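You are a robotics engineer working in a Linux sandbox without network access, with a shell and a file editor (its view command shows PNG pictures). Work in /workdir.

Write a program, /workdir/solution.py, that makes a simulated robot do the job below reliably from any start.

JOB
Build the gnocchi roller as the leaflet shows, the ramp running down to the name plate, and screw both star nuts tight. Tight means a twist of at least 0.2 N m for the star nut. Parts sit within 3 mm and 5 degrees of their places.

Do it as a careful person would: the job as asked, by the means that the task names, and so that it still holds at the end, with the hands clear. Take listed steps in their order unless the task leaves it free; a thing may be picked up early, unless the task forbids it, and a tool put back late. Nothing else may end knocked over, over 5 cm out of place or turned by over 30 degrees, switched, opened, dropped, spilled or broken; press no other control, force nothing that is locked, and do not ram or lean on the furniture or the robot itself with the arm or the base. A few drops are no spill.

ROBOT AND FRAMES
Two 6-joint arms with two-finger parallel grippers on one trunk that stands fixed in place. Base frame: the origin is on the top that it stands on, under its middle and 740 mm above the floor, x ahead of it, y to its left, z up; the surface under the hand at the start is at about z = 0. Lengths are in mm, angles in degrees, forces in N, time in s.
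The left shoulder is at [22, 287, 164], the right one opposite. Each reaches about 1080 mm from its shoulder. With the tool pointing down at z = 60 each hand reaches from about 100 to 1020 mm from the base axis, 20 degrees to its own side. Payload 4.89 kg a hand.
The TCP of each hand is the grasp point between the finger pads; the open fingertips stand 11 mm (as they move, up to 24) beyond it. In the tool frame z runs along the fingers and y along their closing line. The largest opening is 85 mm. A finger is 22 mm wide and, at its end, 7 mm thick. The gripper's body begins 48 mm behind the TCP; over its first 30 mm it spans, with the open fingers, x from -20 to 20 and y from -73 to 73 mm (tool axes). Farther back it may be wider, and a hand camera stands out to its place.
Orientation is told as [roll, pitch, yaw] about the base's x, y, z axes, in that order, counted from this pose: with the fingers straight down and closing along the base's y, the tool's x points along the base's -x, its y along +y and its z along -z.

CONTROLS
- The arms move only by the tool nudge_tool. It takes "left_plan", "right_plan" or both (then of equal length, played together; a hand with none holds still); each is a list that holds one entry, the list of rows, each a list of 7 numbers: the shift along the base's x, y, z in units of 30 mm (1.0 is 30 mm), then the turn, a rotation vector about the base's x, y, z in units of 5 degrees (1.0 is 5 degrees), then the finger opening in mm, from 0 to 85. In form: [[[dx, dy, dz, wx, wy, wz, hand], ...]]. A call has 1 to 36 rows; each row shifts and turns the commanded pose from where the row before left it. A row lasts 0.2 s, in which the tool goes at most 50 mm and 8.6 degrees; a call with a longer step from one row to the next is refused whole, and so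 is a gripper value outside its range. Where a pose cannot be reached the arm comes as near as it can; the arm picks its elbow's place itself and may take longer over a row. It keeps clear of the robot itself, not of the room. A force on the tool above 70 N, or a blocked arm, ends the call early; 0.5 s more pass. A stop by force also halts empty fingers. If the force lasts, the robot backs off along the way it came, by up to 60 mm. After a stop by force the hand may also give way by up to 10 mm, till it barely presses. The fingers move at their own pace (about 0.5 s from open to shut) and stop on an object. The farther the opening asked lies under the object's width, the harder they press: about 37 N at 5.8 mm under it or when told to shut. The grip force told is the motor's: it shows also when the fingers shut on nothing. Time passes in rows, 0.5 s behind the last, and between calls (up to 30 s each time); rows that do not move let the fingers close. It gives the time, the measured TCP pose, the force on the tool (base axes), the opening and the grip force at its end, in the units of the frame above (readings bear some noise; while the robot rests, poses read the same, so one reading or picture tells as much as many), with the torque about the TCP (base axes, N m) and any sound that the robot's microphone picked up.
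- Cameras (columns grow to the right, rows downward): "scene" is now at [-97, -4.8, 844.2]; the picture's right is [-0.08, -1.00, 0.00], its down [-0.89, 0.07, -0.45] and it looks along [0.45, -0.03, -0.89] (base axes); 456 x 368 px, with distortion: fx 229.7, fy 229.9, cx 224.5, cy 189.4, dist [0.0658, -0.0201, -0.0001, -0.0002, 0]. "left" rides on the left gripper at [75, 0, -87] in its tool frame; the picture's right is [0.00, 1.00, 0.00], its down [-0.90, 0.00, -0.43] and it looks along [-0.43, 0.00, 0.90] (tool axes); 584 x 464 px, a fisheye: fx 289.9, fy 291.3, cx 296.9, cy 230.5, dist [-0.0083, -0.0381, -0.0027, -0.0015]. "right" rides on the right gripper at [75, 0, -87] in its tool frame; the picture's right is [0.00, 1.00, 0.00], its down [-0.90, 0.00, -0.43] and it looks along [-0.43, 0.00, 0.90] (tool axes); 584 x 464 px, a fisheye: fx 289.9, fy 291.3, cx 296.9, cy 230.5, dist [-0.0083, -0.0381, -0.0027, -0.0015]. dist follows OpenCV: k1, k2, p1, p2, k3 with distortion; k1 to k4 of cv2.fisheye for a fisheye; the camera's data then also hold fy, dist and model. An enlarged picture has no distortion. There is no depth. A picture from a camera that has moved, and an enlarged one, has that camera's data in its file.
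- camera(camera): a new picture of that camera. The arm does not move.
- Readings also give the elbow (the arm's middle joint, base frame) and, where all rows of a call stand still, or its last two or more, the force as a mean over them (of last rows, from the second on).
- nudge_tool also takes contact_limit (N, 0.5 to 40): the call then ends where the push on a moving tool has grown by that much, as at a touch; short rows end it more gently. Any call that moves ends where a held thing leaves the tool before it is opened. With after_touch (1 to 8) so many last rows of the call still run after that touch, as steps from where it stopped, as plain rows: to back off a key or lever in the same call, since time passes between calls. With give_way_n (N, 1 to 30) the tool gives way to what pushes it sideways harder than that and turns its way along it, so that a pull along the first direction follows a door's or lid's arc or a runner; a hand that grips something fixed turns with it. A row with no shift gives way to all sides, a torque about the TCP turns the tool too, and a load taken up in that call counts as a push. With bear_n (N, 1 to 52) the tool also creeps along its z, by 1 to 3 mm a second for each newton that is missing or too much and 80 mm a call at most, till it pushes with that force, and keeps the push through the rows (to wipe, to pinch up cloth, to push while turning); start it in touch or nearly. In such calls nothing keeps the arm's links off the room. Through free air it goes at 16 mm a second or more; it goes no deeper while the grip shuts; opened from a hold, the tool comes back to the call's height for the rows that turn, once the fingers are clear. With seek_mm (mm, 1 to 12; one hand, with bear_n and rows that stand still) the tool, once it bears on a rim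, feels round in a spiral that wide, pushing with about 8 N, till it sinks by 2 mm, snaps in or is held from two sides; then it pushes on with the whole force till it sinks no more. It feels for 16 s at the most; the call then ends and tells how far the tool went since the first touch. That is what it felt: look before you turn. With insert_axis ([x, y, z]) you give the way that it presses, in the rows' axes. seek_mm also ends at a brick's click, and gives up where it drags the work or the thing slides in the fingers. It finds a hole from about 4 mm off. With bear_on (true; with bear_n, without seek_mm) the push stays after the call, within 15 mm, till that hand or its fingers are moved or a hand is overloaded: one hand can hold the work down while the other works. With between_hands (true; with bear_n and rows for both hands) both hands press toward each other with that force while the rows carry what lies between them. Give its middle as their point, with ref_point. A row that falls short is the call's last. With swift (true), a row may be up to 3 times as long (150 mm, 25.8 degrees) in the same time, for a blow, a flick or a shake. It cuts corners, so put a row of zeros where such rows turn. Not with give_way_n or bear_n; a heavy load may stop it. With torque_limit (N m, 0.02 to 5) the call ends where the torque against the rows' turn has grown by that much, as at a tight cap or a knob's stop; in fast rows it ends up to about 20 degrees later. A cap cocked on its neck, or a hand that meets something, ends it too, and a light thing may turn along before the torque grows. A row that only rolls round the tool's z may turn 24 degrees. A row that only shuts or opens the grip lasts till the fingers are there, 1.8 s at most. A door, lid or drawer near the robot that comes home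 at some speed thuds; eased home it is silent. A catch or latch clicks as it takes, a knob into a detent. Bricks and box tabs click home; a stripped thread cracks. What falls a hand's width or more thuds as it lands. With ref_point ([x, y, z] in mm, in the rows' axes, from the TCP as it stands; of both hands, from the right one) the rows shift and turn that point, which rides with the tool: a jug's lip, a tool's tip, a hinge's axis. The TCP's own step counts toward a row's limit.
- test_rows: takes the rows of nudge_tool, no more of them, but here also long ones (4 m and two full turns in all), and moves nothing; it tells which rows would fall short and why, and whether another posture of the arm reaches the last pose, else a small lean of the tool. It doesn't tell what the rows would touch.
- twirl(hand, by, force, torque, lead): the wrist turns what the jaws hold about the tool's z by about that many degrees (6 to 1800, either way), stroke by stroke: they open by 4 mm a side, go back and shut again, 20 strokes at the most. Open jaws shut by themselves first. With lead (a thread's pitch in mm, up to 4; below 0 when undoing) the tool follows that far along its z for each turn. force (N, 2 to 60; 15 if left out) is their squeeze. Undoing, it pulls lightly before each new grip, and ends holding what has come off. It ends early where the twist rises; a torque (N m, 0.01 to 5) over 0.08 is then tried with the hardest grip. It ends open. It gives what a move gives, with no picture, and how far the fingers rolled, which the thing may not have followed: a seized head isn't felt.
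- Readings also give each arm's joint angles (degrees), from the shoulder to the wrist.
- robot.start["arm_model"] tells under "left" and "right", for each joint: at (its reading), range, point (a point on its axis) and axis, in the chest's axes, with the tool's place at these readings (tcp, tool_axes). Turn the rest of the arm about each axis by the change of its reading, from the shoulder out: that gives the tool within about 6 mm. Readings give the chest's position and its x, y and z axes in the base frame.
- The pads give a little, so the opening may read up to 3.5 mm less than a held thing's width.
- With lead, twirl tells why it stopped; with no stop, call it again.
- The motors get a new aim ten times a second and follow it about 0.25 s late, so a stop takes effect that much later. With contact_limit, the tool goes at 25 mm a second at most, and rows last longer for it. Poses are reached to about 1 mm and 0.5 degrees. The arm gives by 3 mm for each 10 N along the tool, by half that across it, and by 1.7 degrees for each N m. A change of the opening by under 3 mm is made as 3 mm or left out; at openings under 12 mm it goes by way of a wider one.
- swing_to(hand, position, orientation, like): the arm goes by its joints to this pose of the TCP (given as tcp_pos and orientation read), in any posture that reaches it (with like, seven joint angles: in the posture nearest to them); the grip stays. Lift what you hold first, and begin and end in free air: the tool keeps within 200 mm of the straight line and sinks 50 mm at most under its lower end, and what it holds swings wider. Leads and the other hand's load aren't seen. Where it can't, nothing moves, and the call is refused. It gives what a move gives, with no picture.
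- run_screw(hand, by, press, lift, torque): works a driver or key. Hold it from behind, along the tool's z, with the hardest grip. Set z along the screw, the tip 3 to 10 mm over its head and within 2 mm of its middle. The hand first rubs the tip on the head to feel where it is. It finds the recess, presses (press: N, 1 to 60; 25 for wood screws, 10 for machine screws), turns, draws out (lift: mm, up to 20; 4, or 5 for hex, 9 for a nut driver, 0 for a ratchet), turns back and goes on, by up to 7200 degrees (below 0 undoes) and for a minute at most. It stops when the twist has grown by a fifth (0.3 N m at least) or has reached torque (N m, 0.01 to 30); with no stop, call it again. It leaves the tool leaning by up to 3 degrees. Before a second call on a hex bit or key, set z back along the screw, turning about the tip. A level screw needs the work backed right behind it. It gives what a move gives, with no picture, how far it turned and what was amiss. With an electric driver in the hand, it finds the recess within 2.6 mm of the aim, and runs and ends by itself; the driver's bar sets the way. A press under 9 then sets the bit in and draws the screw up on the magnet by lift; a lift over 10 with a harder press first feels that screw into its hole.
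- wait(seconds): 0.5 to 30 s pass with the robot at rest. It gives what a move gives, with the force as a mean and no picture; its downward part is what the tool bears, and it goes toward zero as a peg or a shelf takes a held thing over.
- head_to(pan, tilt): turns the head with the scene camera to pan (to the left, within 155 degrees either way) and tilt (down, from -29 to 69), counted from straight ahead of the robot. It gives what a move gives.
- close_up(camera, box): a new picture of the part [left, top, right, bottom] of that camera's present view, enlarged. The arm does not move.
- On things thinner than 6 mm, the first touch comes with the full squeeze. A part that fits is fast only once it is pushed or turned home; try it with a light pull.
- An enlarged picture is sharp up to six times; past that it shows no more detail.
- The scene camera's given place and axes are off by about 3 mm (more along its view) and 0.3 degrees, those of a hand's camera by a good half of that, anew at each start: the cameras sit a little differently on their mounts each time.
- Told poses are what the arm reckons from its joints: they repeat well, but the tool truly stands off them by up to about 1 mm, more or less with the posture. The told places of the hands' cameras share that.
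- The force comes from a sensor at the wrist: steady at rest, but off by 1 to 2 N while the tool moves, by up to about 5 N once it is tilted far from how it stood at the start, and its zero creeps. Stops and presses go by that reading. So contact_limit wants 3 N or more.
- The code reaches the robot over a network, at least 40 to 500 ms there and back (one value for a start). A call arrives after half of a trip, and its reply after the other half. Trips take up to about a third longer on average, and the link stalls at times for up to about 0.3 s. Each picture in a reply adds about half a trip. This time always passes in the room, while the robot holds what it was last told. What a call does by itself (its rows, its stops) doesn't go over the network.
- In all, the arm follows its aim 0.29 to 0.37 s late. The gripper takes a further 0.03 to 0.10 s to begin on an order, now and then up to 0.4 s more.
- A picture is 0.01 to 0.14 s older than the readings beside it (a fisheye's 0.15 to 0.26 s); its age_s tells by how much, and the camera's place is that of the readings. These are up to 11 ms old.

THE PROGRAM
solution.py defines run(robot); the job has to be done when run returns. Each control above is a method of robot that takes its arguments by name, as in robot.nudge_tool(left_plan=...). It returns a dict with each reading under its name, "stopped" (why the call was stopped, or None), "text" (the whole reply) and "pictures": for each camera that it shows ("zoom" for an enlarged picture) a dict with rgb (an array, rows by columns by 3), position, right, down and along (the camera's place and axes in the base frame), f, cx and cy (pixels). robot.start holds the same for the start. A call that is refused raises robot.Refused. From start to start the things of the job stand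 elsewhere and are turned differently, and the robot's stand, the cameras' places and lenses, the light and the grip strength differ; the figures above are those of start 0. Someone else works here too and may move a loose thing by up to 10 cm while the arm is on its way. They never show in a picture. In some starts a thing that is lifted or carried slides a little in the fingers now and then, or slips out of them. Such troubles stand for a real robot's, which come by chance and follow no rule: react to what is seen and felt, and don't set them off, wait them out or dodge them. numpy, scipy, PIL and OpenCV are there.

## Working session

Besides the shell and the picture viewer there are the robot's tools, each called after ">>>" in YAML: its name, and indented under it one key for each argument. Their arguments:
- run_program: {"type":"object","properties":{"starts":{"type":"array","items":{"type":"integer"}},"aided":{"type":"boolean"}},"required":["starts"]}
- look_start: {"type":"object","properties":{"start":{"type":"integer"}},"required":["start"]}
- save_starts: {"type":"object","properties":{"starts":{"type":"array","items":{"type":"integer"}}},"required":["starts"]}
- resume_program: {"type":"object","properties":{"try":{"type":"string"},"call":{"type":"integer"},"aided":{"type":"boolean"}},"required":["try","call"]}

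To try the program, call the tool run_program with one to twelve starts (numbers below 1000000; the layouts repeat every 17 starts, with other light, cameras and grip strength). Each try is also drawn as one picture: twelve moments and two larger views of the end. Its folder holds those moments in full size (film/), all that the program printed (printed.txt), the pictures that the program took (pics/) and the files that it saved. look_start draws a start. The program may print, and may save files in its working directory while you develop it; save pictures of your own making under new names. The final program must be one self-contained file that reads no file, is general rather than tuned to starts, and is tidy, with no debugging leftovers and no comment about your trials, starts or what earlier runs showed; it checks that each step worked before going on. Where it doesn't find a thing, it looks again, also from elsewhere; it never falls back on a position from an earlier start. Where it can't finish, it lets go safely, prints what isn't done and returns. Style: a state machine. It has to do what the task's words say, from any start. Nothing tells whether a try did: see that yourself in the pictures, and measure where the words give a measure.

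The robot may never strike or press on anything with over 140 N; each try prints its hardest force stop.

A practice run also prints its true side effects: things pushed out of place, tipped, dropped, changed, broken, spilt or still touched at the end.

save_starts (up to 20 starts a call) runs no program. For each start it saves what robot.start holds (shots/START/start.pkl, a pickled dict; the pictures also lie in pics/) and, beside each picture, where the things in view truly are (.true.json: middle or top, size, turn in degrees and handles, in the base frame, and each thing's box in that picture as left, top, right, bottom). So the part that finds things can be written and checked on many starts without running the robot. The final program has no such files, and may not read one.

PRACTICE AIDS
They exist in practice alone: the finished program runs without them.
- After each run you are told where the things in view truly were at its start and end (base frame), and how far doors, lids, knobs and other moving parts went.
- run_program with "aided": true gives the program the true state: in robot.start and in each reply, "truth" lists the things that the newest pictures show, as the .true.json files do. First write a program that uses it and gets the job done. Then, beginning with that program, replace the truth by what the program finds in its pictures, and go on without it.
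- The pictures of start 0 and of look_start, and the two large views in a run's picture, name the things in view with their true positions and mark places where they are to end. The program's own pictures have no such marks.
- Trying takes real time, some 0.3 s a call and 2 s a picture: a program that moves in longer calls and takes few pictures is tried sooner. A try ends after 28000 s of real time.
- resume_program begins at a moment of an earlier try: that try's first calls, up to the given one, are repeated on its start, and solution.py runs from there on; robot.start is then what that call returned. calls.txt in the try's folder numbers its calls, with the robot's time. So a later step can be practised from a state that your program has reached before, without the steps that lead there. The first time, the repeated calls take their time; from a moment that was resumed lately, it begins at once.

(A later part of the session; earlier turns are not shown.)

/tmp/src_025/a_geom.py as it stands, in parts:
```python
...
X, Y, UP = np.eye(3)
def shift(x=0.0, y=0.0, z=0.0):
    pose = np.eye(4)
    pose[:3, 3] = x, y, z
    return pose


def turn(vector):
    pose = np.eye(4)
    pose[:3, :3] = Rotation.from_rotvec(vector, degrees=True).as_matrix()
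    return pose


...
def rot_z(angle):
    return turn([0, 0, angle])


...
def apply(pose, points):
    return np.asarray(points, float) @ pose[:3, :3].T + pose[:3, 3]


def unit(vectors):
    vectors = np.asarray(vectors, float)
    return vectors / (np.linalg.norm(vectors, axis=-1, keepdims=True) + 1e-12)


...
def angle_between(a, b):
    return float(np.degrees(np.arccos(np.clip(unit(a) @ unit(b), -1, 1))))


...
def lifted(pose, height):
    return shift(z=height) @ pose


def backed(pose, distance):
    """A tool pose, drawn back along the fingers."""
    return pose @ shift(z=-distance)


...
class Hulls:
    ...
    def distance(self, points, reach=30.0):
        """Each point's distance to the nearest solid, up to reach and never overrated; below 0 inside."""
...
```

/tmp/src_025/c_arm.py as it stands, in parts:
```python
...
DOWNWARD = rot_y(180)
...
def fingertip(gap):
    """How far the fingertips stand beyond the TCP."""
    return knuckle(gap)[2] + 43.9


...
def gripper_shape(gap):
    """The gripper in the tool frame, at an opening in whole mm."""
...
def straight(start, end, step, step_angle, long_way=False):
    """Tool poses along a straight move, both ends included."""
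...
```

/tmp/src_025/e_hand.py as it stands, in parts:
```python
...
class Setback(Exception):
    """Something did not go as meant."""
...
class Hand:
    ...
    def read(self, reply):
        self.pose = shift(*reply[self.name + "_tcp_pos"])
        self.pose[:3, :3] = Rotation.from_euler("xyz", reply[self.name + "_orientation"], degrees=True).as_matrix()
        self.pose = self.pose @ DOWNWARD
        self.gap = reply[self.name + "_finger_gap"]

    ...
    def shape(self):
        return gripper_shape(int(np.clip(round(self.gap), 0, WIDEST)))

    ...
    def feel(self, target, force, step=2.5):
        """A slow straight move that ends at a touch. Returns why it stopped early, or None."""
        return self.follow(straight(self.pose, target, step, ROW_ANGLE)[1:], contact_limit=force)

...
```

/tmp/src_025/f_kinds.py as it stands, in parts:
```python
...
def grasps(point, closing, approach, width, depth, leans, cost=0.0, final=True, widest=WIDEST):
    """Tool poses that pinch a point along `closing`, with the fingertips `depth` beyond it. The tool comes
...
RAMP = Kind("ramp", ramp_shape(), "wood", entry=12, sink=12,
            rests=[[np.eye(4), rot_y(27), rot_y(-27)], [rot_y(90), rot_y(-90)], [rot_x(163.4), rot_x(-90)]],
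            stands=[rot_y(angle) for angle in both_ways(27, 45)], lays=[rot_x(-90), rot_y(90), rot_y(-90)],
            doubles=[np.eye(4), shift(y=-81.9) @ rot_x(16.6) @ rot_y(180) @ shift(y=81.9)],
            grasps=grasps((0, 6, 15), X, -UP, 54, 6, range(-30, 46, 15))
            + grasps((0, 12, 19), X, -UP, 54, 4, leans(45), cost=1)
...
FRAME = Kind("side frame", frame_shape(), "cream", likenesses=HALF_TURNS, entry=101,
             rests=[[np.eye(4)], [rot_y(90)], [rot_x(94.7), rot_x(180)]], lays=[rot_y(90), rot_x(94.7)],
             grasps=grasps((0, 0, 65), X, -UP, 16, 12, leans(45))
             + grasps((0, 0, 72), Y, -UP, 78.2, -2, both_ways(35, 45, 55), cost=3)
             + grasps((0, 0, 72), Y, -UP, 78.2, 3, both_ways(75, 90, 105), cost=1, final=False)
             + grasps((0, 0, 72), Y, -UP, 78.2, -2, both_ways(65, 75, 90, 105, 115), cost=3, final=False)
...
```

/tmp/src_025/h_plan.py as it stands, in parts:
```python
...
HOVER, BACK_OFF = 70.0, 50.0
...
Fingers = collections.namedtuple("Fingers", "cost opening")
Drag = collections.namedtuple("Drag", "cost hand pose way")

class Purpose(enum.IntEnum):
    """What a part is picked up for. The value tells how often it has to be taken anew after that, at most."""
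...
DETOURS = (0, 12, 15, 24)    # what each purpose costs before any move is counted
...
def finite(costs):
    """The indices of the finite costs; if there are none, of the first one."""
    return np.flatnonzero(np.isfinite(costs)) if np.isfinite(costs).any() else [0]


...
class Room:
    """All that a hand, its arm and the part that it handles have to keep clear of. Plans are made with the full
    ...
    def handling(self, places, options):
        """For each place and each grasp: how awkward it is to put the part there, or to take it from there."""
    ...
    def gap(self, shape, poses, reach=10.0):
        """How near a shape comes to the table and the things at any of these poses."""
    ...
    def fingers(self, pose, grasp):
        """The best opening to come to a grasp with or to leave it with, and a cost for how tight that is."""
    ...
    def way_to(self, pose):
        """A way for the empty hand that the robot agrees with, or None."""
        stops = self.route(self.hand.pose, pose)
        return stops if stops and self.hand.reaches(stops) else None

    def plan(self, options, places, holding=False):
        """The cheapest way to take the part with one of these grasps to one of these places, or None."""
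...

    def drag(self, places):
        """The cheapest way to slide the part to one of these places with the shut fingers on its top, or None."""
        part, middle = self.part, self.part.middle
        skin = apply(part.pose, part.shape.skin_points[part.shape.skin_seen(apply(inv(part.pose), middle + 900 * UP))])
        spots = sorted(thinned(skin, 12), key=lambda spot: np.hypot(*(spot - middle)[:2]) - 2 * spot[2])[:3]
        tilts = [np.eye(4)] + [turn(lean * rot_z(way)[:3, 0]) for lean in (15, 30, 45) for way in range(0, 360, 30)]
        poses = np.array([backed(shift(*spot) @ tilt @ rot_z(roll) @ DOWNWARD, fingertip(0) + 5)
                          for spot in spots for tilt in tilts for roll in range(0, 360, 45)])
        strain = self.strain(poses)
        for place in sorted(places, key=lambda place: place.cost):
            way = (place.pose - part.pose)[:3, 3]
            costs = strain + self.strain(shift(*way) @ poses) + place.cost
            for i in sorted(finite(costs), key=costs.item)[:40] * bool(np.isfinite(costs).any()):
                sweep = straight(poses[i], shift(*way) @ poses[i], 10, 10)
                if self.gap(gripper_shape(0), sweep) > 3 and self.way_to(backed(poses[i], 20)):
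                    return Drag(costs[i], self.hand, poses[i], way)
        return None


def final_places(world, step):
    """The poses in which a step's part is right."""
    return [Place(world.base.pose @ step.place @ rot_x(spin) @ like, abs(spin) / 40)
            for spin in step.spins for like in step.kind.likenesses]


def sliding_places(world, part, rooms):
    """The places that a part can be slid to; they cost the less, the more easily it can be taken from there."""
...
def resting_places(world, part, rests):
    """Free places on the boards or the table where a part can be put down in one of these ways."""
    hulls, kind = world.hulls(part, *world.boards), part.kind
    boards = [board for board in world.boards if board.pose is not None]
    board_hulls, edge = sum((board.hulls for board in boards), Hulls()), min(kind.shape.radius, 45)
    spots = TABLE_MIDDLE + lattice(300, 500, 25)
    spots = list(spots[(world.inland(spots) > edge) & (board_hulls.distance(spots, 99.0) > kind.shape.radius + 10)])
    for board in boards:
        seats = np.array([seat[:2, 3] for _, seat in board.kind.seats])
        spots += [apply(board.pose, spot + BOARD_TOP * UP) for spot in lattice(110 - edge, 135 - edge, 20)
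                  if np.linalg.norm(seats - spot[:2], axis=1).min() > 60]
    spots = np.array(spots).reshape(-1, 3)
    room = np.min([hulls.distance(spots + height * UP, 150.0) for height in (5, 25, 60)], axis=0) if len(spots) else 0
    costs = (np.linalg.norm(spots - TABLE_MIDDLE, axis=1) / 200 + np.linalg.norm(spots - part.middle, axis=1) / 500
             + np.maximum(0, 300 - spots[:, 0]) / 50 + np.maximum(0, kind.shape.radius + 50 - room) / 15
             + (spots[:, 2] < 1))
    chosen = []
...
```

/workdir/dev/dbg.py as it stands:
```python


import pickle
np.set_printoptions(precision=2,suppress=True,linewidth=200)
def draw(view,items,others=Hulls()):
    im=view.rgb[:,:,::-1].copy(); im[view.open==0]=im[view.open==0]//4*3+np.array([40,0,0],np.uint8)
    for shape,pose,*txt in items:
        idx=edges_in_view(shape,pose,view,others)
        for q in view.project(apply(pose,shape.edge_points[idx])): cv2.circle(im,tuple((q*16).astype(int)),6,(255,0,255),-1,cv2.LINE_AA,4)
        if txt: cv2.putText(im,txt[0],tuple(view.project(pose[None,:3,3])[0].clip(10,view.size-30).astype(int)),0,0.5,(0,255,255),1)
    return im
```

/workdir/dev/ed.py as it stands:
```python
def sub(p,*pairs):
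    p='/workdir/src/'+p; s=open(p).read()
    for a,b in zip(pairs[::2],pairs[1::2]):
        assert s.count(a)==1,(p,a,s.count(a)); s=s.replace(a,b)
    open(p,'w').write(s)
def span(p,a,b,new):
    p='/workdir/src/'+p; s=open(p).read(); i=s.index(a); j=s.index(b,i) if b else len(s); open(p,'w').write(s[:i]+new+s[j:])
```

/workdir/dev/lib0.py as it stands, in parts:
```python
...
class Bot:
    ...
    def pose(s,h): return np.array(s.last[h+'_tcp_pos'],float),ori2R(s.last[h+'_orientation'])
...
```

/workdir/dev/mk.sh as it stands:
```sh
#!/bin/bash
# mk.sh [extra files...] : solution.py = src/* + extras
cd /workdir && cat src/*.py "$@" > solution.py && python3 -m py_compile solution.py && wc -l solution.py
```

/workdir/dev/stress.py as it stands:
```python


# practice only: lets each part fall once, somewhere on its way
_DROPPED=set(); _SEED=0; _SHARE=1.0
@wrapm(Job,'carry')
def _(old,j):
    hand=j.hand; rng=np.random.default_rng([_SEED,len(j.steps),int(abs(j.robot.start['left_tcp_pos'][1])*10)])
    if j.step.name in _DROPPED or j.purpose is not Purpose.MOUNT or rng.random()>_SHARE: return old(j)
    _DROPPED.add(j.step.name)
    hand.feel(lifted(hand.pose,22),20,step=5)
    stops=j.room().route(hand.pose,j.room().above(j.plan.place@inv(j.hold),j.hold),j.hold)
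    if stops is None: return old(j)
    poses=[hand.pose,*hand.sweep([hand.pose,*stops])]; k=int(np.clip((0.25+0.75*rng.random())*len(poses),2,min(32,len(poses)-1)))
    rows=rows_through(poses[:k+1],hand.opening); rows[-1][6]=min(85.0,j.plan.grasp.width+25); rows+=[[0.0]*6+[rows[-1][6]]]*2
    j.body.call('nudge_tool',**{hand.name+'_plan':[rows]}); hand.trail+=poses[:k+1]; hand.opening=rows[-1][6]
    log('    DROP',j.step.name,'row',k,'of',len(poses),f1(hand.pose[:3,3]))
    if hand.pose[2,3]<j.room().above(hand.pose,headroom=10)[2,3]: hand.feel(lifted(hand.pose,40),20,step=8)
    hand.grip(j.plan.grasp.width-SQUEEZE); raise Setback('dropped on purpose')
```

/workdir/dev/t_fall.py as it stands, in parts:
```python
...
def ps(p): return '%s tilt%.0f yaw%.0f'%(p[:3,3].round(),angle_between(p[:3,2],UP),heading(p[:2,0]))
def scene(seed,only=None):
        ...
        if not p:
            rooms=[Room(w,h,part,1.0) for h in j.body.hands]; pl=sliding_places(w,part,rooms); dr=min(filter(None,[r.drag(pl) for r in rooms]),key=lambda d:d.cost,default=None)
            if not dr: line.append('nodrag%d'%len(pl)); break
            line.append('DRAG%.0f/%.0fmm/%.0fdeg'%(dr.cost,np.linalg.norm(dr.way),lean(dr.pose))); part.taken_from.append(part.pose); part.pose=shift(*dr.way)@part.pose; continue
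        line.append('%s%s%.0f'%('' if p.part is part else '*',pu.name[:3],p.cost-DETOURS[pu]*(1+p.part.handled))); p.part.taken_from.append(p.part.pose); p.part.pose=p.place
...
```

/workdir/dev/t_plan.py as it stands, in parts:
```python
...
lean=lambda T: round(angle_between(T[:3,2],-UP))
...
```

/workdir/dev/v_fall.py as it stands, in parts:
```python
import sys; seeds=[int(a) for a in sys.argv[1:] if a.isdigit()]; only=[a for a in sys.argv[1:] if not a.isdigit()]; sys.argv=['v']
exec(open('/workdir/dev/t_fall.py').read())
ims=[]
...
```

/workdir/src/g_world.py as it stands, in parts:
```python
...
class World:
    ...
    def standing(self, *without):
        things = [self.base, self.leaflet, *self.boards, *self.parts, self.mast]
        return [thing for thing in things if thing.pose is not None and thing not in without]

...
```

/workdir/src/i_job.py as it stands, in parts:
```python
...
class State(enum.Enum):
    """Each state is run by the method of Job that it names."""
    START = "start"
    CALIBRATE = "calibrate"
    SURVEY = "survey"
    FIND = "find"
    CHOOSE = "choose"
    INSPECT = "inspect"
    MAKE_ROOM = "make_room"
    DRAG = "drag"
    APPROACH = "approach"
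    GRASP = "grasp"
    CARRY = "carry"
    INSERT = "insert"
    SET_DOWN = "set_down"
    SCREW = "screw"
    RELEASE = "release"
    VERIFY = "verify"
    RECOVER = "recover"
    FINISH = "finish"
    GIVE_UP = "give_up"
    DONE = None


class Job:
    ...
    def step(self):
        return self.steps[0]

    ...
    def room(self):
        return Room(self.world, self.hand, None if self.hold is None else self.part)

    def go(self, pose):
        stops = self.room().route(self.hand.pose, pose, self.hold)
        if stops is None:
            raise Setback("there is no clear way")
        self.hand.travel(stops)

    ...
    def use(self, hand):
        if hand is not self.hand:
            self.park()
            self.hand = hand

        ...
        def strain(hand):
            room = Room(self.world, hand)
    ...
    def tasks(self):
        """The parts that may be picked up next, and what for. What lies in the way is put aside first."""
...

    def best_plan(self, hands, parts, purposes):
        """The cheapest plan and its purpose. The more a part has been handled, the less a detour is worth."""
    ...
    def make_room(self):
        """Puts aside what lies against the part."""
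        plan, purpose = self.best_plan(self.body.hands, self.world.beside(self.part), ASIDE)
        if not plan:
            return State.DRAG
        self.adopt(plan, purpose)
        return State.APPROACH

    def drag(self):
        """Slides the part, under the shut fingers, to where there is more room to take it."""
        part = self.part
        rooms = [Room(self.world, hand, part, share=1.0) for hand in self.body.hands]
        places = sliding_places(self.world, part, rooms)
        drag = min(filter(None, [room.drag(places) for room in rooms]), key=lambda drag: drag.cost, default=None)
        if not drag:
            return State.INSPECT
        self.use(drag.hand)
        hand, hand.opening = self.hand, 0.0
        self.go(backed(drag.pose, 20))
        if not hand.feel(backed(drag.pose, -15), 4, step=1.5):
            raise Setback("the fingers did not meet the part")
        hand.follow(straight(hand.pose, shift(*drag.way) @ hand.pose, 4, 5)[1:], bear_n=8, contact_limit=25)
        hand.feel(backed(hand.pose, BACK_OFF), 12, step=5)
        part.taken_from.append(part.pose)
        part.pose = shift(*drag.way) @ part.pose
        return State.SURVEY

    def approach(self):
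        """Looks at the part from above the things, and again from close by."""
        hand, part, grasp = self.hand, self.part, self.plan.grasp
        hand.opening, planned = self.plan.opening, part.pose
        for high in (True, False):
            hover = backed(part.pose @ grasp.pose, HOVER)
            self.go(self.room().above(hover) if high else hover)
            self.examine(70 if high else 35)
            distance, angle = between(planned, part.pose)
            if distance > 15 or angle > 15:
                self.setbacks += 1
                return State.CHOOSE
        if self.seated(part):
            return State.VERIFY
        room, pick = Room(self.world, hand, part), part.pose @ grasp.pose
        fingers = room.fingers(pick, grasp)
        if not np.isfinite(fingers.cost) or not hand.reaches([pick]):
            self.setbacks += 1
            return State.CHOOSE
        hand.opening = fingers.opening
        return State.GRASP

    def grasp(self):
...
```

```bash
cd /workdir && export OMP_NUM_THREADS=1 OPENBLAS_NUM_THREADS=1 && cat /tmp/w0.txt /tmp/w1.txt | cut -c1-200; cp -r src /tmp/src_drag; python3 - <<'EOF'
exec(open('/workdir/dev/ed.py').read())
sub('h_plan.py','Drag = collections.namedtuple("Drag", "cost hand pose way")','Push = collections.namedtuple("Push", "cost hand start end place")')
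span('h_plan.py','    def drag(self, places):','def final_places(world, step):','''    def push(self, places):
        """The cheapest way to push the part to one of these places with the shut fingers, or None."""
        middle, points = self.part.middle, apply(self.part.pose, self.part.shape.points)
        shut, hulls = gripper_shape(0), self.part.hulls
        tilts = [np.eye(4)] + [turn(lean * rot_z(way)[:3, 0]) for lean in (15, 30, 45) for way in range(0, 360, 30)]
        tips = np.array([backed(tilt @ rot_z(roll) @ DOWNWARD, fingertip(0))
                         for tilt in tilts for roll in range(0, 360, 30)])
        for place in sorted(places, key=lambda place: place.cost):
            way = (place.pose - self.part.pose)[:3, 3]
            lane = points[np.abs(np.cross(points - middle, unit(way))[:, 2]) < 8]
            rear = lane[(lane @ unit(way)).argmin()] * [1, 1, 0] + (points[:, 2].min() + 7) * UP
            starts, ends = shift(*rear - 22 * unit(way)) @ tips, shift(*rear + way - 9 * unit(way)) @ tips
            costs = self.strain(starts) + self.strain(ends) + place.cost
            for i in sorted(finite(costs), key=costs.item)[:60] * bool(np.isfinite(costs).any()):
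                descent = straight(lifted(starts[i], BACK_OFF), starts[i], 10, 10)
                if (all(hulls.distance(apply(pose, shut.points), 3.0).min() > 2 for pose in descent[::-1])
                        and self.gap(shut, [*straight(starts[i], ends[i], 10, 10), *descent]) > 3
                        and self.way_to(descent[0])):
                    return Push(costs[i], self.hand, starts[i], ends[i], place.pose)
        return None


''')
sub('i_job.py','DRAG = "drag"','PUSH = "push"','return State.DRAG','return State.PUSH')
span('i_job.py','    def drag(self):','    def approach(self):','''    def push(self):
        """Slides the part, with the shut fingers, to where there is more room to take it."""
        part = self.part
        rooms = [Room(self.world, hand, part, share=1.0) for hand in self.body.hands]
        places = sliding_places(self.world, part, rooms)
        push = min(filter(None, [room.push(places) for room in rooms]), key=lambda push: push.cost, default=None)
        if not push:
            return State.INSPECT
        self.use(push.hand)
        hand, hand.opening = self.hand, 0.0
        self.go(lifted(push.start, BACK_OFF))
        if hand.feel(push.start, 5, step=4):
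            raise Setback("the fingers did not get behind the part")
        hand.feel(push.end, 8, step=4)
        hand.feel(lifted(hand.pose, BACK_OFF), 12, step=5)
        part.taken_from.append(part.pose)
        part.pose = push.place
        return State.SURVEY

''')
s=open('/workdir/dev/t_fall.py').read()
s=s.replace("r.drag(pl)","r.push(pl)").replace("np.linalg.norm(dr.way),lean(dr.pose))","np.linalg.norm((dr.place-part.pose)[:3,3]),lean(dr.start))").replace("part.pose=shift(*dr.way)@part.pose","part.pose=dr.place")
open('/workdir/dev/t_fall.py','w').write(s)
EOF
grep -n "def final_places" -B3 src/h_plan.py; grep -n "def approach" -B3 src/i_job.py
```

```text
ok   43 _start2 hopper rest 1 on 16 [ 170. -100.   44.] tilt108 yaw-39 LAY25 STA13 MOU1 3s
ok   45 _start8 hopper rest 2 on 16 [ 409. -276.   50.] tilt180 yaw63 LAY18 LAY19 STA11 MOU0 5s
ok   150 _start2 ramp rest 4 on 0 [ 349. -105.   27.] tilt90 yaw11 STA14 MOU1 2s
FAIL 71 _start9 side f rest 1 on 16 [ 513. -112.   24.] tilt90 yaw-98 LAY26 LAY34 LAY42 LAY50 LAY58 LAY66 LAY74 14s
ok   157 _start0 side f rest 3 on 16 [ 524. -191.  101.] tilt180 yaw10 LAY14 STA11 MOU3 4s
ok   113 start13 ramp rest 5 on 0 [ 464. -101.   23.] tilt163 yaw145 MOV25 LAY18 LAY11 MOU7 11s
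ok   149 start13 ramp rest 5 on 0 [507. -72.  23.] tilt163 yaw133 DRAG-1/60mm/0deg LAY19 MOU6 10s
ok   0 _start7 hopper rest 1 on 0 [ 426. -104.   28.] tilt108 yaw1 *LAY7 DRAG0/100mm/0deg LAY20 STA12 MOU0 32s
ok   180 start11 hopper rest 1 on 0 [ 626. -168.   28.] tilt108 yaw-71 *STA6 DRAG1/100mm/0deg DRAG1/60mm/0deg LAY19 STA11 MOU1 16s
ok   29 _start9 ramp rest 4 on 0 [410. -56.  27.] tilt90 yaw116 STA24 STA19 MOU4 4s
ok   173 _start7 ramp rest 5 on 0 [424. -98.  23.] tilt163 yaw-100 LAY29 MOU10 7s
ok   9 start16 star n rest 4 on 16 [498. 251.  58.] tilt180 yaw-50 MOV14 MOV12 LAY14 STA5 MOU0 107s
ok   21 start13 star n rest 1 on 0 [451. -72.   7.] tilt79 yaw152 DRAG-2/60mm/0deg STA5 MOU0 62s
ok   28 _start4 star n rest 1 on 0 [453. 174.   7.] tilt79 yaw-45 DRAG2/30mm/15deg LAY9 STA6 MOU0 60s
ok   146 _start8 star n rest 2 on 0 [350. 180.   8.] tilt79 yaw47 DRAG-2/150mm/0deg STA6 MOU0 55s
271-        return None
272-
273-
274:def final_places(world, step):
390-        part.pose = push.place
391-        return State.SURVEY
392-
393:    def approach(self):
```

```bash
cd /workdir && export OMP_NUM_THREADS=1 OPENBLAS_NUM_THREADS=1 && (timeout 560 python3 dev/t_fall.py 149,0,180,146 0 > /tmp/w2.txt 2>&1 &) ; timeout 560 python3 dev/t_fall.py 21,28, 0 2>&1 | cut -c1-200; sleep 20; cat /tmp/w2.txt | cut -c1-200
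```

```text
ok   21 start13 star n rest 1 on 0 [451. -72.   7.] tilt79 yaw152 DRAG-0/60mm/15deg STA5 MOU0 76s
FAIL 28 _start4 star n rest 1 on 0 [453. 174.   7.] tilt79 yaw-45 nodrag12 60s
ok   149 start13 ramp rest 5 on 0 [507. -72.  23.] tilt163 yaw133 DRAG1/150mm/0deg MOV25 LAY18 LAY11 MOU7 21s
ok   0 _start7 hopper rest 1 on 0 [ 426. -104.   28.] tilt108 yaw1 *LAY7 DRAG1/100mm/15deg LAY20 STA12 MOU0 31s
FAIL 180 start11 hopper rest 1 on 0 [ 626. -168.   28.] tilt108 yaw-71 *STA6 nodrag4 9s
ok   146 _start8 star n rest 2 on 0 [350. 180.   8.] tilt79 yaw47 DRAG-0/30mm/15deg LAY7 STA6 MOU0 75s
```

```bash
cd /workdir && export OMP_NUM_THREADS=1 OPENBLAS_NUM_THREADS=1 && cp /tmp/src_drag/*.py src/ && python3 - <<'EOF'
s=open('/workdir/dev/t_fall.py').read()
s=s.replace("r.push(pl)","r.drag(pl)").replace("np.linalg.norm((dr.place-part.pose)[:3,3]),lean(dr.start))","np.linalg.norm(dr.way),lean(dr.pose))").replace("part.pose=dr.place","part.pose=shift(*dr.way)@part.pose")
open('/workdir/dev/t_fall.py','w').write(s)
EOF
cat /tmp/why.py; (timeout 560 python3 dev/t_fall.py 1000 70 sid > /tmp/s0.txt 2>&1 &) ; timeout 540 python3 dev/t_fall.py 2000 70 ram hop dou > /tmp/s1.txt 2>&1; wc -l /tmp/s0.txt /tmp/s1.txt; grep -hE "FAIL|DRAG" /tmp/s0.txt /tmp/s1.txt | cut -c1-200
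```

```text
import sys; A=sys.argv[1:]; sys.argv=['x']
exec(open('/workdir/dev/t_fall.py').read())
def why(j,part,pu):
    places=j.places(part,pu); G=part.kind.grasps_for(pu)
    if not places: print('     ',pu.name,'no places'); return
    for h in j.body.hands:
        r=Room(j.world,h,part,1.0); picks=part.pose@np.array([g.pose for g in G]); st=r.strain(picks); H=r.handling(places,G)
        lean=np.degrees(np.arccos(-picks[:,2,2].clip(-1,1))); a=np.isfinite(st); b=np.isfinite(H.min(0)); both=np.flatnonzero(a&b)
        f=[i for i in both if np.isfinite(r.fingers(picks[i],G[i]).cost)]
        g=[i for i in f if any(np.isfinite(r.fingers(places[k].pose@G[i].pose,G[i]).cost) for k in np.argsort(H[:,i])[:4] if np.isfinite(H[k,i]))]
        print('     ',pu.name,h.name,'places',len(places),'best place cost %.1f'%min(p.cost for p in places),'upright',(lean<STEEPEST).sum(),'pick',a.sum(),'goal',b.sum(),'upright&goal',((lean<STEEPEST)&b).sum(),'both',len(both),'fingers',len(f),'at goal',len(g))
for seed in map(int,A):
    j,w,part,d,k,g=scene(seed); print('==',seed,d[-7:],part.kind.name,ps(part.pose),'base',ps(w.base.pose))
    for t in range(2):
        p,pu=j.best_plan(j.body.hands,*j.tasks())
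        if not p: break
        print('  ',pu.name,p.hand.name,'%.1f'%(p.cost-DETOURS[pu]*(1+p.part.handled)),'w',p.grasp.width,'->',ps(p.place)); p.part.taken_from.append(p.part.pose); p.part.pose=p.place
    for pu in list(Purpose)[:3]: why(j,part,pu)
   70 /tmp/s0.txt
   56 /tmp/s1.txt
  126 total
ok   1031 _start8 side f rest 3 on 0 [408. -82.  85.] tilt180 yaw87 DRAG-3/60mm/0deg LAY16 MOU7 11s
FAIL 1049 _start9 side f rest 1 on 16 [ 435. -154.   24.] tilt90 yaw-21 LAY21 LAY27 LAY35 LAY43 LAY51 LAY59 LAY67 10s
ok   2004 _start5 hopper rest 1 on 0 [ 630. -212.   28.] tilt108 yaw-59 *STA6 DRAG9/30mm/15deg LAY26 STA11 MOU1 11s
ok   2020 _start0 hopper rest 2 on 0 [471. -86.  34.] tilt180 yaw-63 LAY18 DRAG-1/60mm/0deg LAY19 LAY20 STA10 MOU0 14s
ok   2054 _start5 hopper rest 1 on 17 [ 474. -195.   45.] tilt108 yaw140 DRAG-2/60mm/0deg STA15 MOU1 9s
```

```bash
cd /workdir && export OMP_NUM_THREADS=1 OPENBLAS_NUM_THREADS=1 && grep "_start9" /tmp/s0.txt | cut -c1-160; python3 /tmp/why.py 71; cat > /tmp/w71.py <<'EOF'
import sys; sys.argv=['x']
exec(open('/workdir/dev/t_fall.py').read())
j,w,part,d,k,g=scene(71); print(j.step.name)
for t in w.standing(): print(t.kind.name,ps(t.pose))
G=FRAME.grasps
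for h in j.body.hands:
    r=Room(w,h,part,1.0)
    H=r.handling(j.places(part,Purpose.MOUNT),G); print(h.name,'mount',[(G[i].width,round(angle_between(G[i].pose[:3,2],-UP)),round(H[:,i].min(),1)) for i in range(len(G)) if np.isfinite(H[:,i].min())])
    P=resting_places(w,part,FRAME.stands); print({tuple(p.pose[:3,3].round()) for p in P})
    H=r.handling(P,G); print(h.name,'stand',[(G[i].width,round(angle_between(G[i].pose[:3,2],-UP)),round(H[:,i].min(),1)) for i in range(len(G)) if np.isfinite(H[:,i].min())])
EOF
python3 /tmp/w71.py
```

```text
ok   1017 _start9 side f rest 1 on 16 [ 521. -187.   24.] tilt90 yaw150 MOU13 0s
FAIL 1049 _start9 side f rest 1 on 16 [ 435. -154.   24.] tilt90 yaw-21 LAY21 LAY27 LAY35 LAY43 LAY51 LAY59 LAY67 10s
ok   1058 _start9 side f rest 0 on 16 [ 500. -186.   16.] tilt0 yaw139 MOU2 0s
ok   1061 _start9 side f rest 0 on 16 [ 456. -133.   16.] tilt0 yaw-56 MOU2 0s
ok   1066 _start9 side f rest 0 on 16 [ 518. -134.   16.] tilt0 yaw-161 MOU2 0s
== 71 _start9 side frame [ 513. -112.   24.] tilt90 yaw-98 base [325.   0.   0.] tilt0 yaw135
   LAY left 25.9 w 78.2 -> [ 536. -241.   24.] tilt90 yaw30
   LAY left 33.6 w 78.2 -> [ 536. -241.   24.] tilt90 yaw30
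      MOUNT left places 2 best place cost 0.0 upright 6 pick 4 goal 22 upright&goal 4 both 2 fingers 0 at goal 0
      MOUNT right places 2 best place cost 0.0 upright 6 pick 0 goal 24 upright&goal 6 both 0 fingers 0 at goal 0
      STAND left places 32 best place cost 6.4 upright 24 pick 22 goal 34 upright&goal 6 both 4 fingers 0 at goal 0
      STAND right places 32 best place cost 6.4 upright 24 pick 0 goal 34 upright&goal 6 both 0 fingers 0 at goal 0
      LAY left places 76 best place cost 10.5 upright 24 pick 22 goal 58 upright&goal 22 both 22 fingers 16 at goal 16
      LAY right places 76 best place cost 10.5 upright 24 pick 0 goal 36 upright&goal 0 both 0 fingers 0 at goal 0
second side frame
base [325.   0.   0.] tilt0 yaw135
leaflet [ 155. -237.    0.] tilt0 yaw130
side frame board [ 530. -177.    0.] tilt0 yaw135
roller board [126. 197.   0.] tilt0 yaw122
side frame [ 513. -112.   24.] tilt90 yaw-98
plain roller [130. 116.  32.] tilt7 yaw-149
crank roller [140. 213.  33.] tilt78 yaw-148
hopper [ 624. -107.   16.] tilt0 yaw-154
star nut [535. -61.  16.] tilt0 yaw135
star nut [158. 306.  16.] tilt0 yaw122
dough pusher [184.  69.  -0.] tilt0 yaw3
mast [0. 0. 0.] tilt0 yaw0
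left mount [(16, 45, np.float64(2.6)), (16, 45, np.float64(2.1)), (16, 30, np.float64(1.4)), (16, 30, np.float64(1.1)), (16, 15, np.float64(0.6)), (16, 15, np.float64(0.5)), (16, 0, np.float64(0.4)), (16, 0, np.float64(0.4)), (16, 15, np.float64(0.5)), (16, 15, np.float64(0.6)), (16, 30, np.float64(1.1)), (16, 30, np.float64(1.4)), (16, 45, np.float64(2.1)), (16, 45, np.float64(2.6)), (78.2, 35, np.float64(1.2)), (78.2, 35, np.float64(1.2)), (78.2, 35, np.float64(1.2)), (78.2, 35, np.float64(1.2)), (78.2, 45, np.float64(2.0)), (78.2, 45, np.float64(2.0)), (78.2, 55, np.float64(3.0)), (78.2, 55, np.float64(3.0)), (16, 45, np.float64(2.1)), (16, 45, np.float64(2.6)), (16, 60, np.float64(3.6)), (16, 60, np.float64(4.4)), (16, 60, np.float64(4.4)), (16, 60, np.float64(3.6)), (16, 45, np.float64(2.6)), (16, 45, np.float64(2.1))]
{(np.float64(455.0), np.float64(25.0), np.float64(0.0)), (np.float64(280.0), np.float64(-150.0), np.float64(0.0)), (np.float64(572.0), np.float64(-219.0), np.float64(16.0)), (np.float64(516.0), np.float64(-163.0), np.float64(16.0)), (np.float64(405.0), np.float64(75.0), np.float64(0.0))}
left stand [(16, 45, np.float64(7.8)), (16, 45, np.float64(7.9)), (16, 30, np.float64(6.8)), (16, 30, np.float64(6.8)), (16, 15, np.float64(6.1)), (16, 15, np.float64(6.1)), (16, 0, np.float64(5.9)), (16, 0, np.float64(5.9)), (16, 15, np.float64(6.1)), (16, 15, np.float64(6.1)), (16, 30, np.float64(6.8)), (16, 30, np.float64(6.8)), (16, 45, np.float64(7.9)), (16, 45, np.float64(7.8)), (78.2, 35, np.float64(7.1)), (78.2, 35, np.float64(7.1)), (78.2, 35, np.float64(7.1)), (78.2, 35, np.float64(7.1)), (78.2, 45, np.float64(7.9)), (78.2, 45, np.float64(7.8)), (78.2, 45, np.float64(7.8)), (78.2, 45, np.float64(7.9)), (78.2, 55, np.float64(8.9)), (78.2, 55, np.float64(8.8)),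 (78.2, 55, np.float64(8.8)), (78.2, 55, np.float64(8.9)), (16, 45, np.float64(7.9)), (16, 45, np.float64(7.8)), (16, 60, np.float64(9.4)), (16, 60, np.float64(9.5)), (16, 60, np.float64(9.5)), (16, 60, np.float64(9.4)), (16, 45, np.float64(7.8)), (16, 45, np.float64(7.9))]
right mount [(16, 45, np.float64(5.8)), (16, 30, np.float64(0.9)), (16, 30, np.float64(0.9)), (16, 15, np.float64(0.2)), (16, 15, np.float64(0.2)), (16, 0, np.float64(0.0)), (16, 0, np.float64(0.0)), (16, 15, np.float64(0.2)), (16, 15, np.float64(0.2)), (16, 30, np.float64(0.9)), (16, 30, np.float64(0.9)), (16, 45, np.float64(5.8)), (78.2, 35, np.float64(1.4)), (78.2, 35, np.float64(1.7)), (78.2, 35, np.float64(1.7)), (78.2, 35, np.float64(1.4)), (78.2, 45, np.float64(2.1)), (78.2, 45, np.float64(2.6)), (78.2, 45, np.float64(2.6)), (78.2, 45, np.float64(2.1)), (78.2, 55, np.float64(3.1)), (78.2, 55, np.float64(3.7)), (78.2, 55, np.float64(3.7)), (78.2, 55, np.float64(3.1)), (16, 45, np.float64(7.7)), (16, 45, np.float64(7.7))]
{(np.float64(455.0), np.float64(25.0), np.float64(0.0)), (np.float64(280.0), np.float64(-150.0), np.float64(0.0)), (np.float64(572.0), np.float64(-219.0), np.float64(16.0)), (np.float64(516.0), np.float64(-163.0), np.float64(16.0)), (np.float64(405.0), np.float64(75.0), np.float64(0.0))}
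right stand [(16, 45, np.float64(9.2)), (16, 45, np.float64(9.1)), (16, 30, np.float64(8.1)), (16, 30, np.float64(8.0)), (16, 15, np.float64(7.4)), (16, 15, np.float64(7.3)), (16, 0, np.float64(7.1)), (16, 0, np.float64(7.1)), (16, 15, np.float64(7.3)), (16, 15, np.float64(7.4)), (16, 30, np.float64(8.0)), (16, 30, np.float64(8.1)), (16, 45, np.float64(9.1)), (16, 45, np.float64(9.2)), (78.2, 35, np.float64(8.1)), (78.2, 35, np.float64(8.1)), (78.2, 35, np.float64(8.1)), (78.2, 35, np.float64(8.1)), (78.2, 45, np.float64(8.9)), (78.2, 45, np.float64(9.0)), (78.2, 45, np.float64(9.0)), (78.2, 45, np.float64(8.9)), (78.2, 55, np.float64(10.4)), (78.2, 55, np.float64(10.6)), (78.2, 55, np.float64(10.6)), (78.2, 55, np.float64(10.4)), (16, 45, np.float64(9.2)), (16, 45, np.float64(9.2)), (16, 60, np.float64(10.7)), (16, 60, np.float64(11.5)), (16, 60, np.float64(11.5)), (16, 60, np.float64(10.7)), (16, 45, np.float64(9.2)), (16, 45, np.float64(9.2))]
```

```bash
cd /workdir && export OMP_NUM_THREADS=1 OPENBLAS_NUM_THREADS=1 && cat > /tmp/w71.py <<'EOF'
import sys; sys.argv=['x']
exec(open('/workdir/dev/t_fall.py').read())
j,w,part,d,k,g=scene(71)
for t in range(3):
    P=j.places(part,Purpose.LAY); R=resting_places(w,part,FRAME.lays)
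    for p,q in sorted(zip(P,R),key=lambda x:x[0].cost)[:14]: print('   ',ps(p.pose),'%.1f %.1f'%(p.cost,q.cost))
    p,pu=j.best_plan(j.body.hands,*j.tasks())
    print('  ',pu.name,p.hand.name,'%.1f'%(p.cost-DETOURS[pu]*(1+p.part.handled)),'w',p.grasp.width,'->',ps(p.place)); p.part.taken_from.append(p.part.pose); p.part.pose=p.place
r=Room(w,j.body.hands[0],part,1.0)
for g in FRAME.grasps:
    T=part.pose@g.pose
    if g.final and lean(T)<64: print(g.width,lean(T),r.strain(T[None]),r.fingers(T,g),r.gap(gripper_shape(78),[T]),r.gap(gripper_shape(85),[T]),apply(T,gripper_shape(78).points)[:,2].min())
EOF
python3 /tmp/w71.py
```

```text
    [ 537. -200.   61.] tilt95 yaw-150 10.4 5.9
    [ 537. -200.   61.] tilt95 yaw30 10.4 5.9
    [ 516. -205.   61.] tilt95 yaw180 10.5 5.9
    [ 516. -205.   61.] tilt95 yaw-0 10.5 5.9
    [ 553. -142.   61.] tilt95 yaw-60 10.7 5.9
    [ 553. -142.   61.] tilt95 yaw120 10.7 5.9
    [ 495. -200.   61.] tilt95 yaw150 10.8 5.9
    [ 495. -200.   61.] tilt95 yaw-30 10.8 5.9
    [ 479. -184.   61.] tilt95 yaw120 10.9 5.9
    [ 479. -184.   61.] tilt95 yaw-60 10.9 5.9
    [ 615. -219.   61.] tilt95 yaw-90 11.2 6.5
    [ 615. -219.   61.] tilt95 yaw90 11.2 6.5
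    [ 572. -262.   61.] tilt95 yaw180 11.2 6.5
    [ 572. -262.   61.] tilt95 yaw-0 11.2 6.5
   LAY left 25.9 w 78.2 -> [ 536. -241.   24.] tilt90 yaw30
    [ 537. -200.   61.] tilt95 yaw-150 10.5 6.0
    [ 537. -200.   61.] tilt95 yaw30 10.5 6.0
    [ 516. -205.   61.] tilt95 yaw180 10.6 6.0
    [ 516. -205.   61.] tilt95 yaw-0 10.6 6.0
    [ 553. -142.   61.] tilt95 yaw-60 10.9 6.0
    [ 553. -142.   61.] tilt95 yaw120 10.9 6.0
    [ 495. -200.   61.] tilt95 yaw150 11.0 6.0
    [ 495. -200.   61.] tilt95 yaw-30 11.0 6.0
    [ 615. -219.   61.] tilt95 yaw-90 11.0 6.4
    [ 615. -219.   61.] tilt95 yaw90 11.0 6.4
    [ 572. -262.   61.] tilt95 yaw180 11.0 6.4
    [ 572. -262.   61.] tilt95 yaw-0 11.0 6.4
    [ 479. -184.   61.] tilt95 yaw120 11.1 6.0
    [ 479. -184.   61.] tilt95 yaw-60 11.1 6.0
   LAY left 33.6 w 78.2 -> [ 536. -241.   24.] tilt90 yaw30
    [ 537. -200.   61.] tilt95 yaw-150 10.5 6.0
    [ 537. -200.   61.] tilt95 yaw30 10.5 6.0
    [ 516. -205.   61.] tilt95 yaw180 10.6 6.0
    [ 516. -205.   61.] tilt95 yaw-0 10.6 6.0
    [ 553. -142.   61.] tilt95 yaw-60 10.9 6.0
    [ 553. -142.   61.] tilt95 yaw120 10.9 6.0
    [ 495. -200.   61.] tilt95 yaw150 11.0 6.0
    [ 495. -200.   61.] tilt95 yaw-30 11.0 6.0
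    [ 615. -219.   61.] tilt95 yaw-90 11.0 6.4
    [ 615. -219.   61.] tilt95 yaw90 11.0 6.4
    [ 572. -262.   61.] tilt95 yaw180 11.0 6.4
    [ 572. -262.   61.] tilt95 yaw-0 11.0 6.4
    [ 479. -184.   61.] tilt95 yaw120 11.1 6.0
    [ 479. -184.   61.] tilt95 yaw-60 11.1 6.0
   LAY left 41.6 w 78.2 -> [ 536. -241.   24.] tilt90 yaw30
78.2 55 [inf] Fingers(cost=inf, opening=None) -1.6598947218041076 -1.6507713421286212 16.09488697163356
78.2 55 [inf] Fingers(cost=inf, opening=None) -1.6663191380753801 -1.6507713421286212 8.607720862363266
78.2 45 [2.09] Fingers(cost=inf, opening=None) -0.9100197812796864 -0.6895104647919652 17.58476248173436
78.2 45 [2.74] Fingers(cost=inf, opening=None) -0.9553895876053033 -0.6895104647919652 17.584762481734362
78.2 35 [1.33] Fingers(cost=inf, opening=85.0) 1.70126766157955 0.6699888556141858 19.269561737560462
78.2 35 [1.88] Fingers(cost=inf, opening=85.0) 1.70126766157955 0.6699888556141858 19.269561737560466
```

```bash
cd /workdir && export OMP_NUM_THREADS=1 OPENBLAS_NUM_THREADS=1 && cat > /tmp/w71.py <<'EOF'
import sys; sys.argv=['x']
exec(open('/workdir/dev/t_fall.py').read())
j,w,part,d,k,g=scene(71)
P=j.places(part,Purpose.LAY); R=resting_places(w,part,FRAME.lays)
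r=Room(w,j.body.hands[0],part,1.0)
for p,q in sorted(zip(P,R),key=lambda x:x[0].cost):
    if abs(p.pose[2,0])>0.9 and p.pose[2,0]*part.pose[2,0]>0:
        pl=r.plan(FRAME.grasps,[p])
        print('   ',ps(p.pose),'%.1f %.1f'%(p.cost,q.cost), pl and round(pl.cost,1),[(lean(p.pose@g.pose),round(float(r.strain((p.pose@g.pose)[None])[0]),1),round(float(r.fingers(p.pose@g.pose,g).cost),1),round(float(r.gap(gripper_shape(85),[p.pose@g.pose])),1)) for g in FRAME.grasps[14:26:2] if lean(p.pose@g.pose)<50])
EOF
python3 /tmp/w71.py
```

```text
    [ 536. -241.   24.] tilt90 yaw30 20.3 6.5 25.9 [(45, 2.1, inf, -0.7), (35, 1.3, inf, 0.7)]
```

```bash
cd /workdir && export OMP_NUM_THREADS=1 OPENBLAS_NUM_THREADS=1 && cat > /tmp/w71.py <<'EOF'
import sys; sys.argv=['x']
exec(open('/workdir/dev/t_fall.py').read())
j,w,part,d,k,g=scene(71)
R=resting_places(w,part,FRAME.lays)
print(collections.Counter((tuple(apply(p.pose,FRAME.shape.middle)[:2].round().tolist()),tuple(p.pose[2,:3].round(1).tolist())) for p in R))
print(FRAME.shape.middle,FRAME.shape.radius)
for t in w.standing(part): print(t.kind.name,t.middle.round(),t.hulls.distance(np.array([[516,-163,24.],[572,-219,24]]),200.0))
EOF
python3 /tmp/w71.py; grep -n "def distance" -A22 src/a_geom.py
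```

```text
Counter({((572.0, -219.0), (0.0, 1.0, -0.1)): 10, ((572.0, -219.0), (0.0, -1.0, -0.1)): 10, ((280.0, -150.0), (0.0, 1.0, -0.1)): 10, ((280.0, -150.0), (0.0, -1.0, -0.1)): 10, ((516.0, -163.0), (0.0, -1.0, -0.1)): 8, ((516.0, -163.0), (0.0, 1.0, -0.1)): 7, ((455.0, 25.0), (0.0, 1.0, -0.1)): 6, ((455.0, 25.0), (0.0, -1.0, -0.1)): 6, ((405.0, 75.0), (0.0, 1.0, -0.1)): 4, ((405.0, 75.0), (0.0, -1.0, -0.1)): 4, ((572.0, -219.0), (-1.0, 0.0, 0.0)): 1})
[-0.   0.  42.5] 62.411937960617756
base [325.   0.  61.] [ 96.5 200. ]
leaflet [ 155. -237.  133.] [200. 200.]
side frame board [ 530. -177.   19.] [8. 8.]
roller board [126. 197.   8.] [200. 200.]
plain roller [130. 116.  32.] [200. 200.]
crank roller [110. 214.  29.] [200. 200.]
hopper [ 624. -107.   33.] [40.79 38.36]
star nut [535. -61.  37.] [ 92.11 149.98]
star nut [158. 306.  37.] [200. 200.]
dough pusher [184.  69.  30.] [200. 200.]
mast [-48.   0. 380.] [200. 200.]
180:    def distance(self, points, reach=30.0):
181-        """Each point's distance to the nearest solid, up to reach and never overrated; below 0 inside."""
182-        gap = np.full(len(points), reach)
183-        x, y, z = np.ascontiguousarray(points.T)
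184-        low, high = points.min(0) - reach, points.max(0) + reach
185-        for solid in self.solids:
186-            a, b = solid.corners.min(0), solid.corners.max(0)
187-            if np.all(a < high) and np.all(b > low):
188-                a, b = a - reach, b + reach
189-                near = np.flatnonzero((z < b[2]) & (z > a[2]) & (x < b[0]) & (x > a[0]) & (y < b[1]) & (y > a[1]))
190-                if len(near):
191-                    gap[near] = np.minimum(gap[near], (points[near] @ solid.normals.T + solid.offsets).max(1))
192-        return gap
193-
194-
195-class Shape:
196-    """A rigid thing: its edges for matching, its skin for colours, its hulls for clearances."""
197-
198-    def __init__(self):
199-        self.hulls = Hulls()
200-        self.lines = []
201-        self.faces = []
202-        self.emphasis = 1.0    # how much the edges that are added next count in a match
```

```bash
cd /workdir && export OMP_NUM_THREADS=1 OPENBLAS_NUM_THREADS=1 && python3 - <<'EOF'
exec(open('/workdir/dev/ed.py').read())
sub('h_plan.py',
'''    """Free places on the boards or the table where a part can be put down in one of these ways."""
''','''    """Free places on the boards or the table where a part can be put down in one of these ways. It keeps off the
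    boards' holders; only the ramp's, which are mere holes, may be covered by a large part."""
''',
"seats = np.array([seat[:2, 3] for _, seat in board.kind.seats])",
"seats = np.array([seat[:2, 3] for held, seat in board.kind.seats if held is not RAMP or kind.shape.radius < 50])")
EOF
awk 'length>120 {print FILENAME": "FNR}' src/*.py; python3 dev/t_fall.py 71, 0;  python3 dev/t_fall.py 1049, 0 sid; (timeout 500 python3 dev/t_fall.py 1070 90 sid > /tmp/s0.txt 2>&1 &) ; timeout 500 python3 dev/t_fall.py 2100 70 ram hop pla cra > /tmp/s1.txt 2>&1; wc -l /tmp/s0.txt /tmp/s1.txt; grep -hE "FAIL|DRAG" /tmp/s0.txt /tmp/s1.txt | cut -c1-200
```

```text
ok   71 _start9 side f rest 1 on 16 [ 513. -112.   24.] tilt90 yaw-98 LAY17 LAY17 MOU14 5s
ok   1049 _start9 side f rest 1 on 16 [ 435. -154.   24.] tilt90 yaw-21 LAY18 LAY17 LAY17 MOU11 7s
   90 /tmp/s0.txt
   70 /tmp/s1.txt
  160 total
FAIL 1118 _start9 side f rest 1 on 0 [ 576. -376.    8.] tilt90 yaw24 DRAG-1/60mm/15deg DRAG31/60mm/15deg nodrag0 17s
ok   1139 start13 side f rest 3 on 0 [417. -88.  85.] tilt180 yaw149 DRAG-3/60mm/0deg LAY14 MOU7 14s
ok   2103 _start2 hopper rest 1 on 0 [  93. -334.   28.] tilt108 yaw103 DRAG3/60mm/45deg STA13 MOU1 30s
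FAIL 2141 _start9 ramp rest 3 on 16 [ 406. -156.   43.] tilt90 yaw-43 STA15 STA26 STA29 STA28 STA30 *STA6 *STA7 24s
ok   2146 _start7 ramp rest 5 on 0 [ 381. -105.   23.] tilt163 yaw90 DRAG5/30mm/0deg MOV26 MOV24 LAY19 MOU7 29s
ok   2158 start13 hopper rest 1 on 0 [ 427. -124.   28.] tilt108 yaw71 DRAG-1/150mm/0deg LAY24 STA15 MOU0 8s
```

```bash
cd /workdir && sed -i 's/_SEED=0; _SHARE=1.0/_SEED=1; _SHARE=0.4/; s/(0.25+0.75\*rng.random())/(0.15+0.85*rng.random())/' dev/stress.py && dev/mk.sh dev/dbg.py dev/log.py dev/stress.py && cp -r src /tmp/src_027
```

```text
2623 solution.py
```

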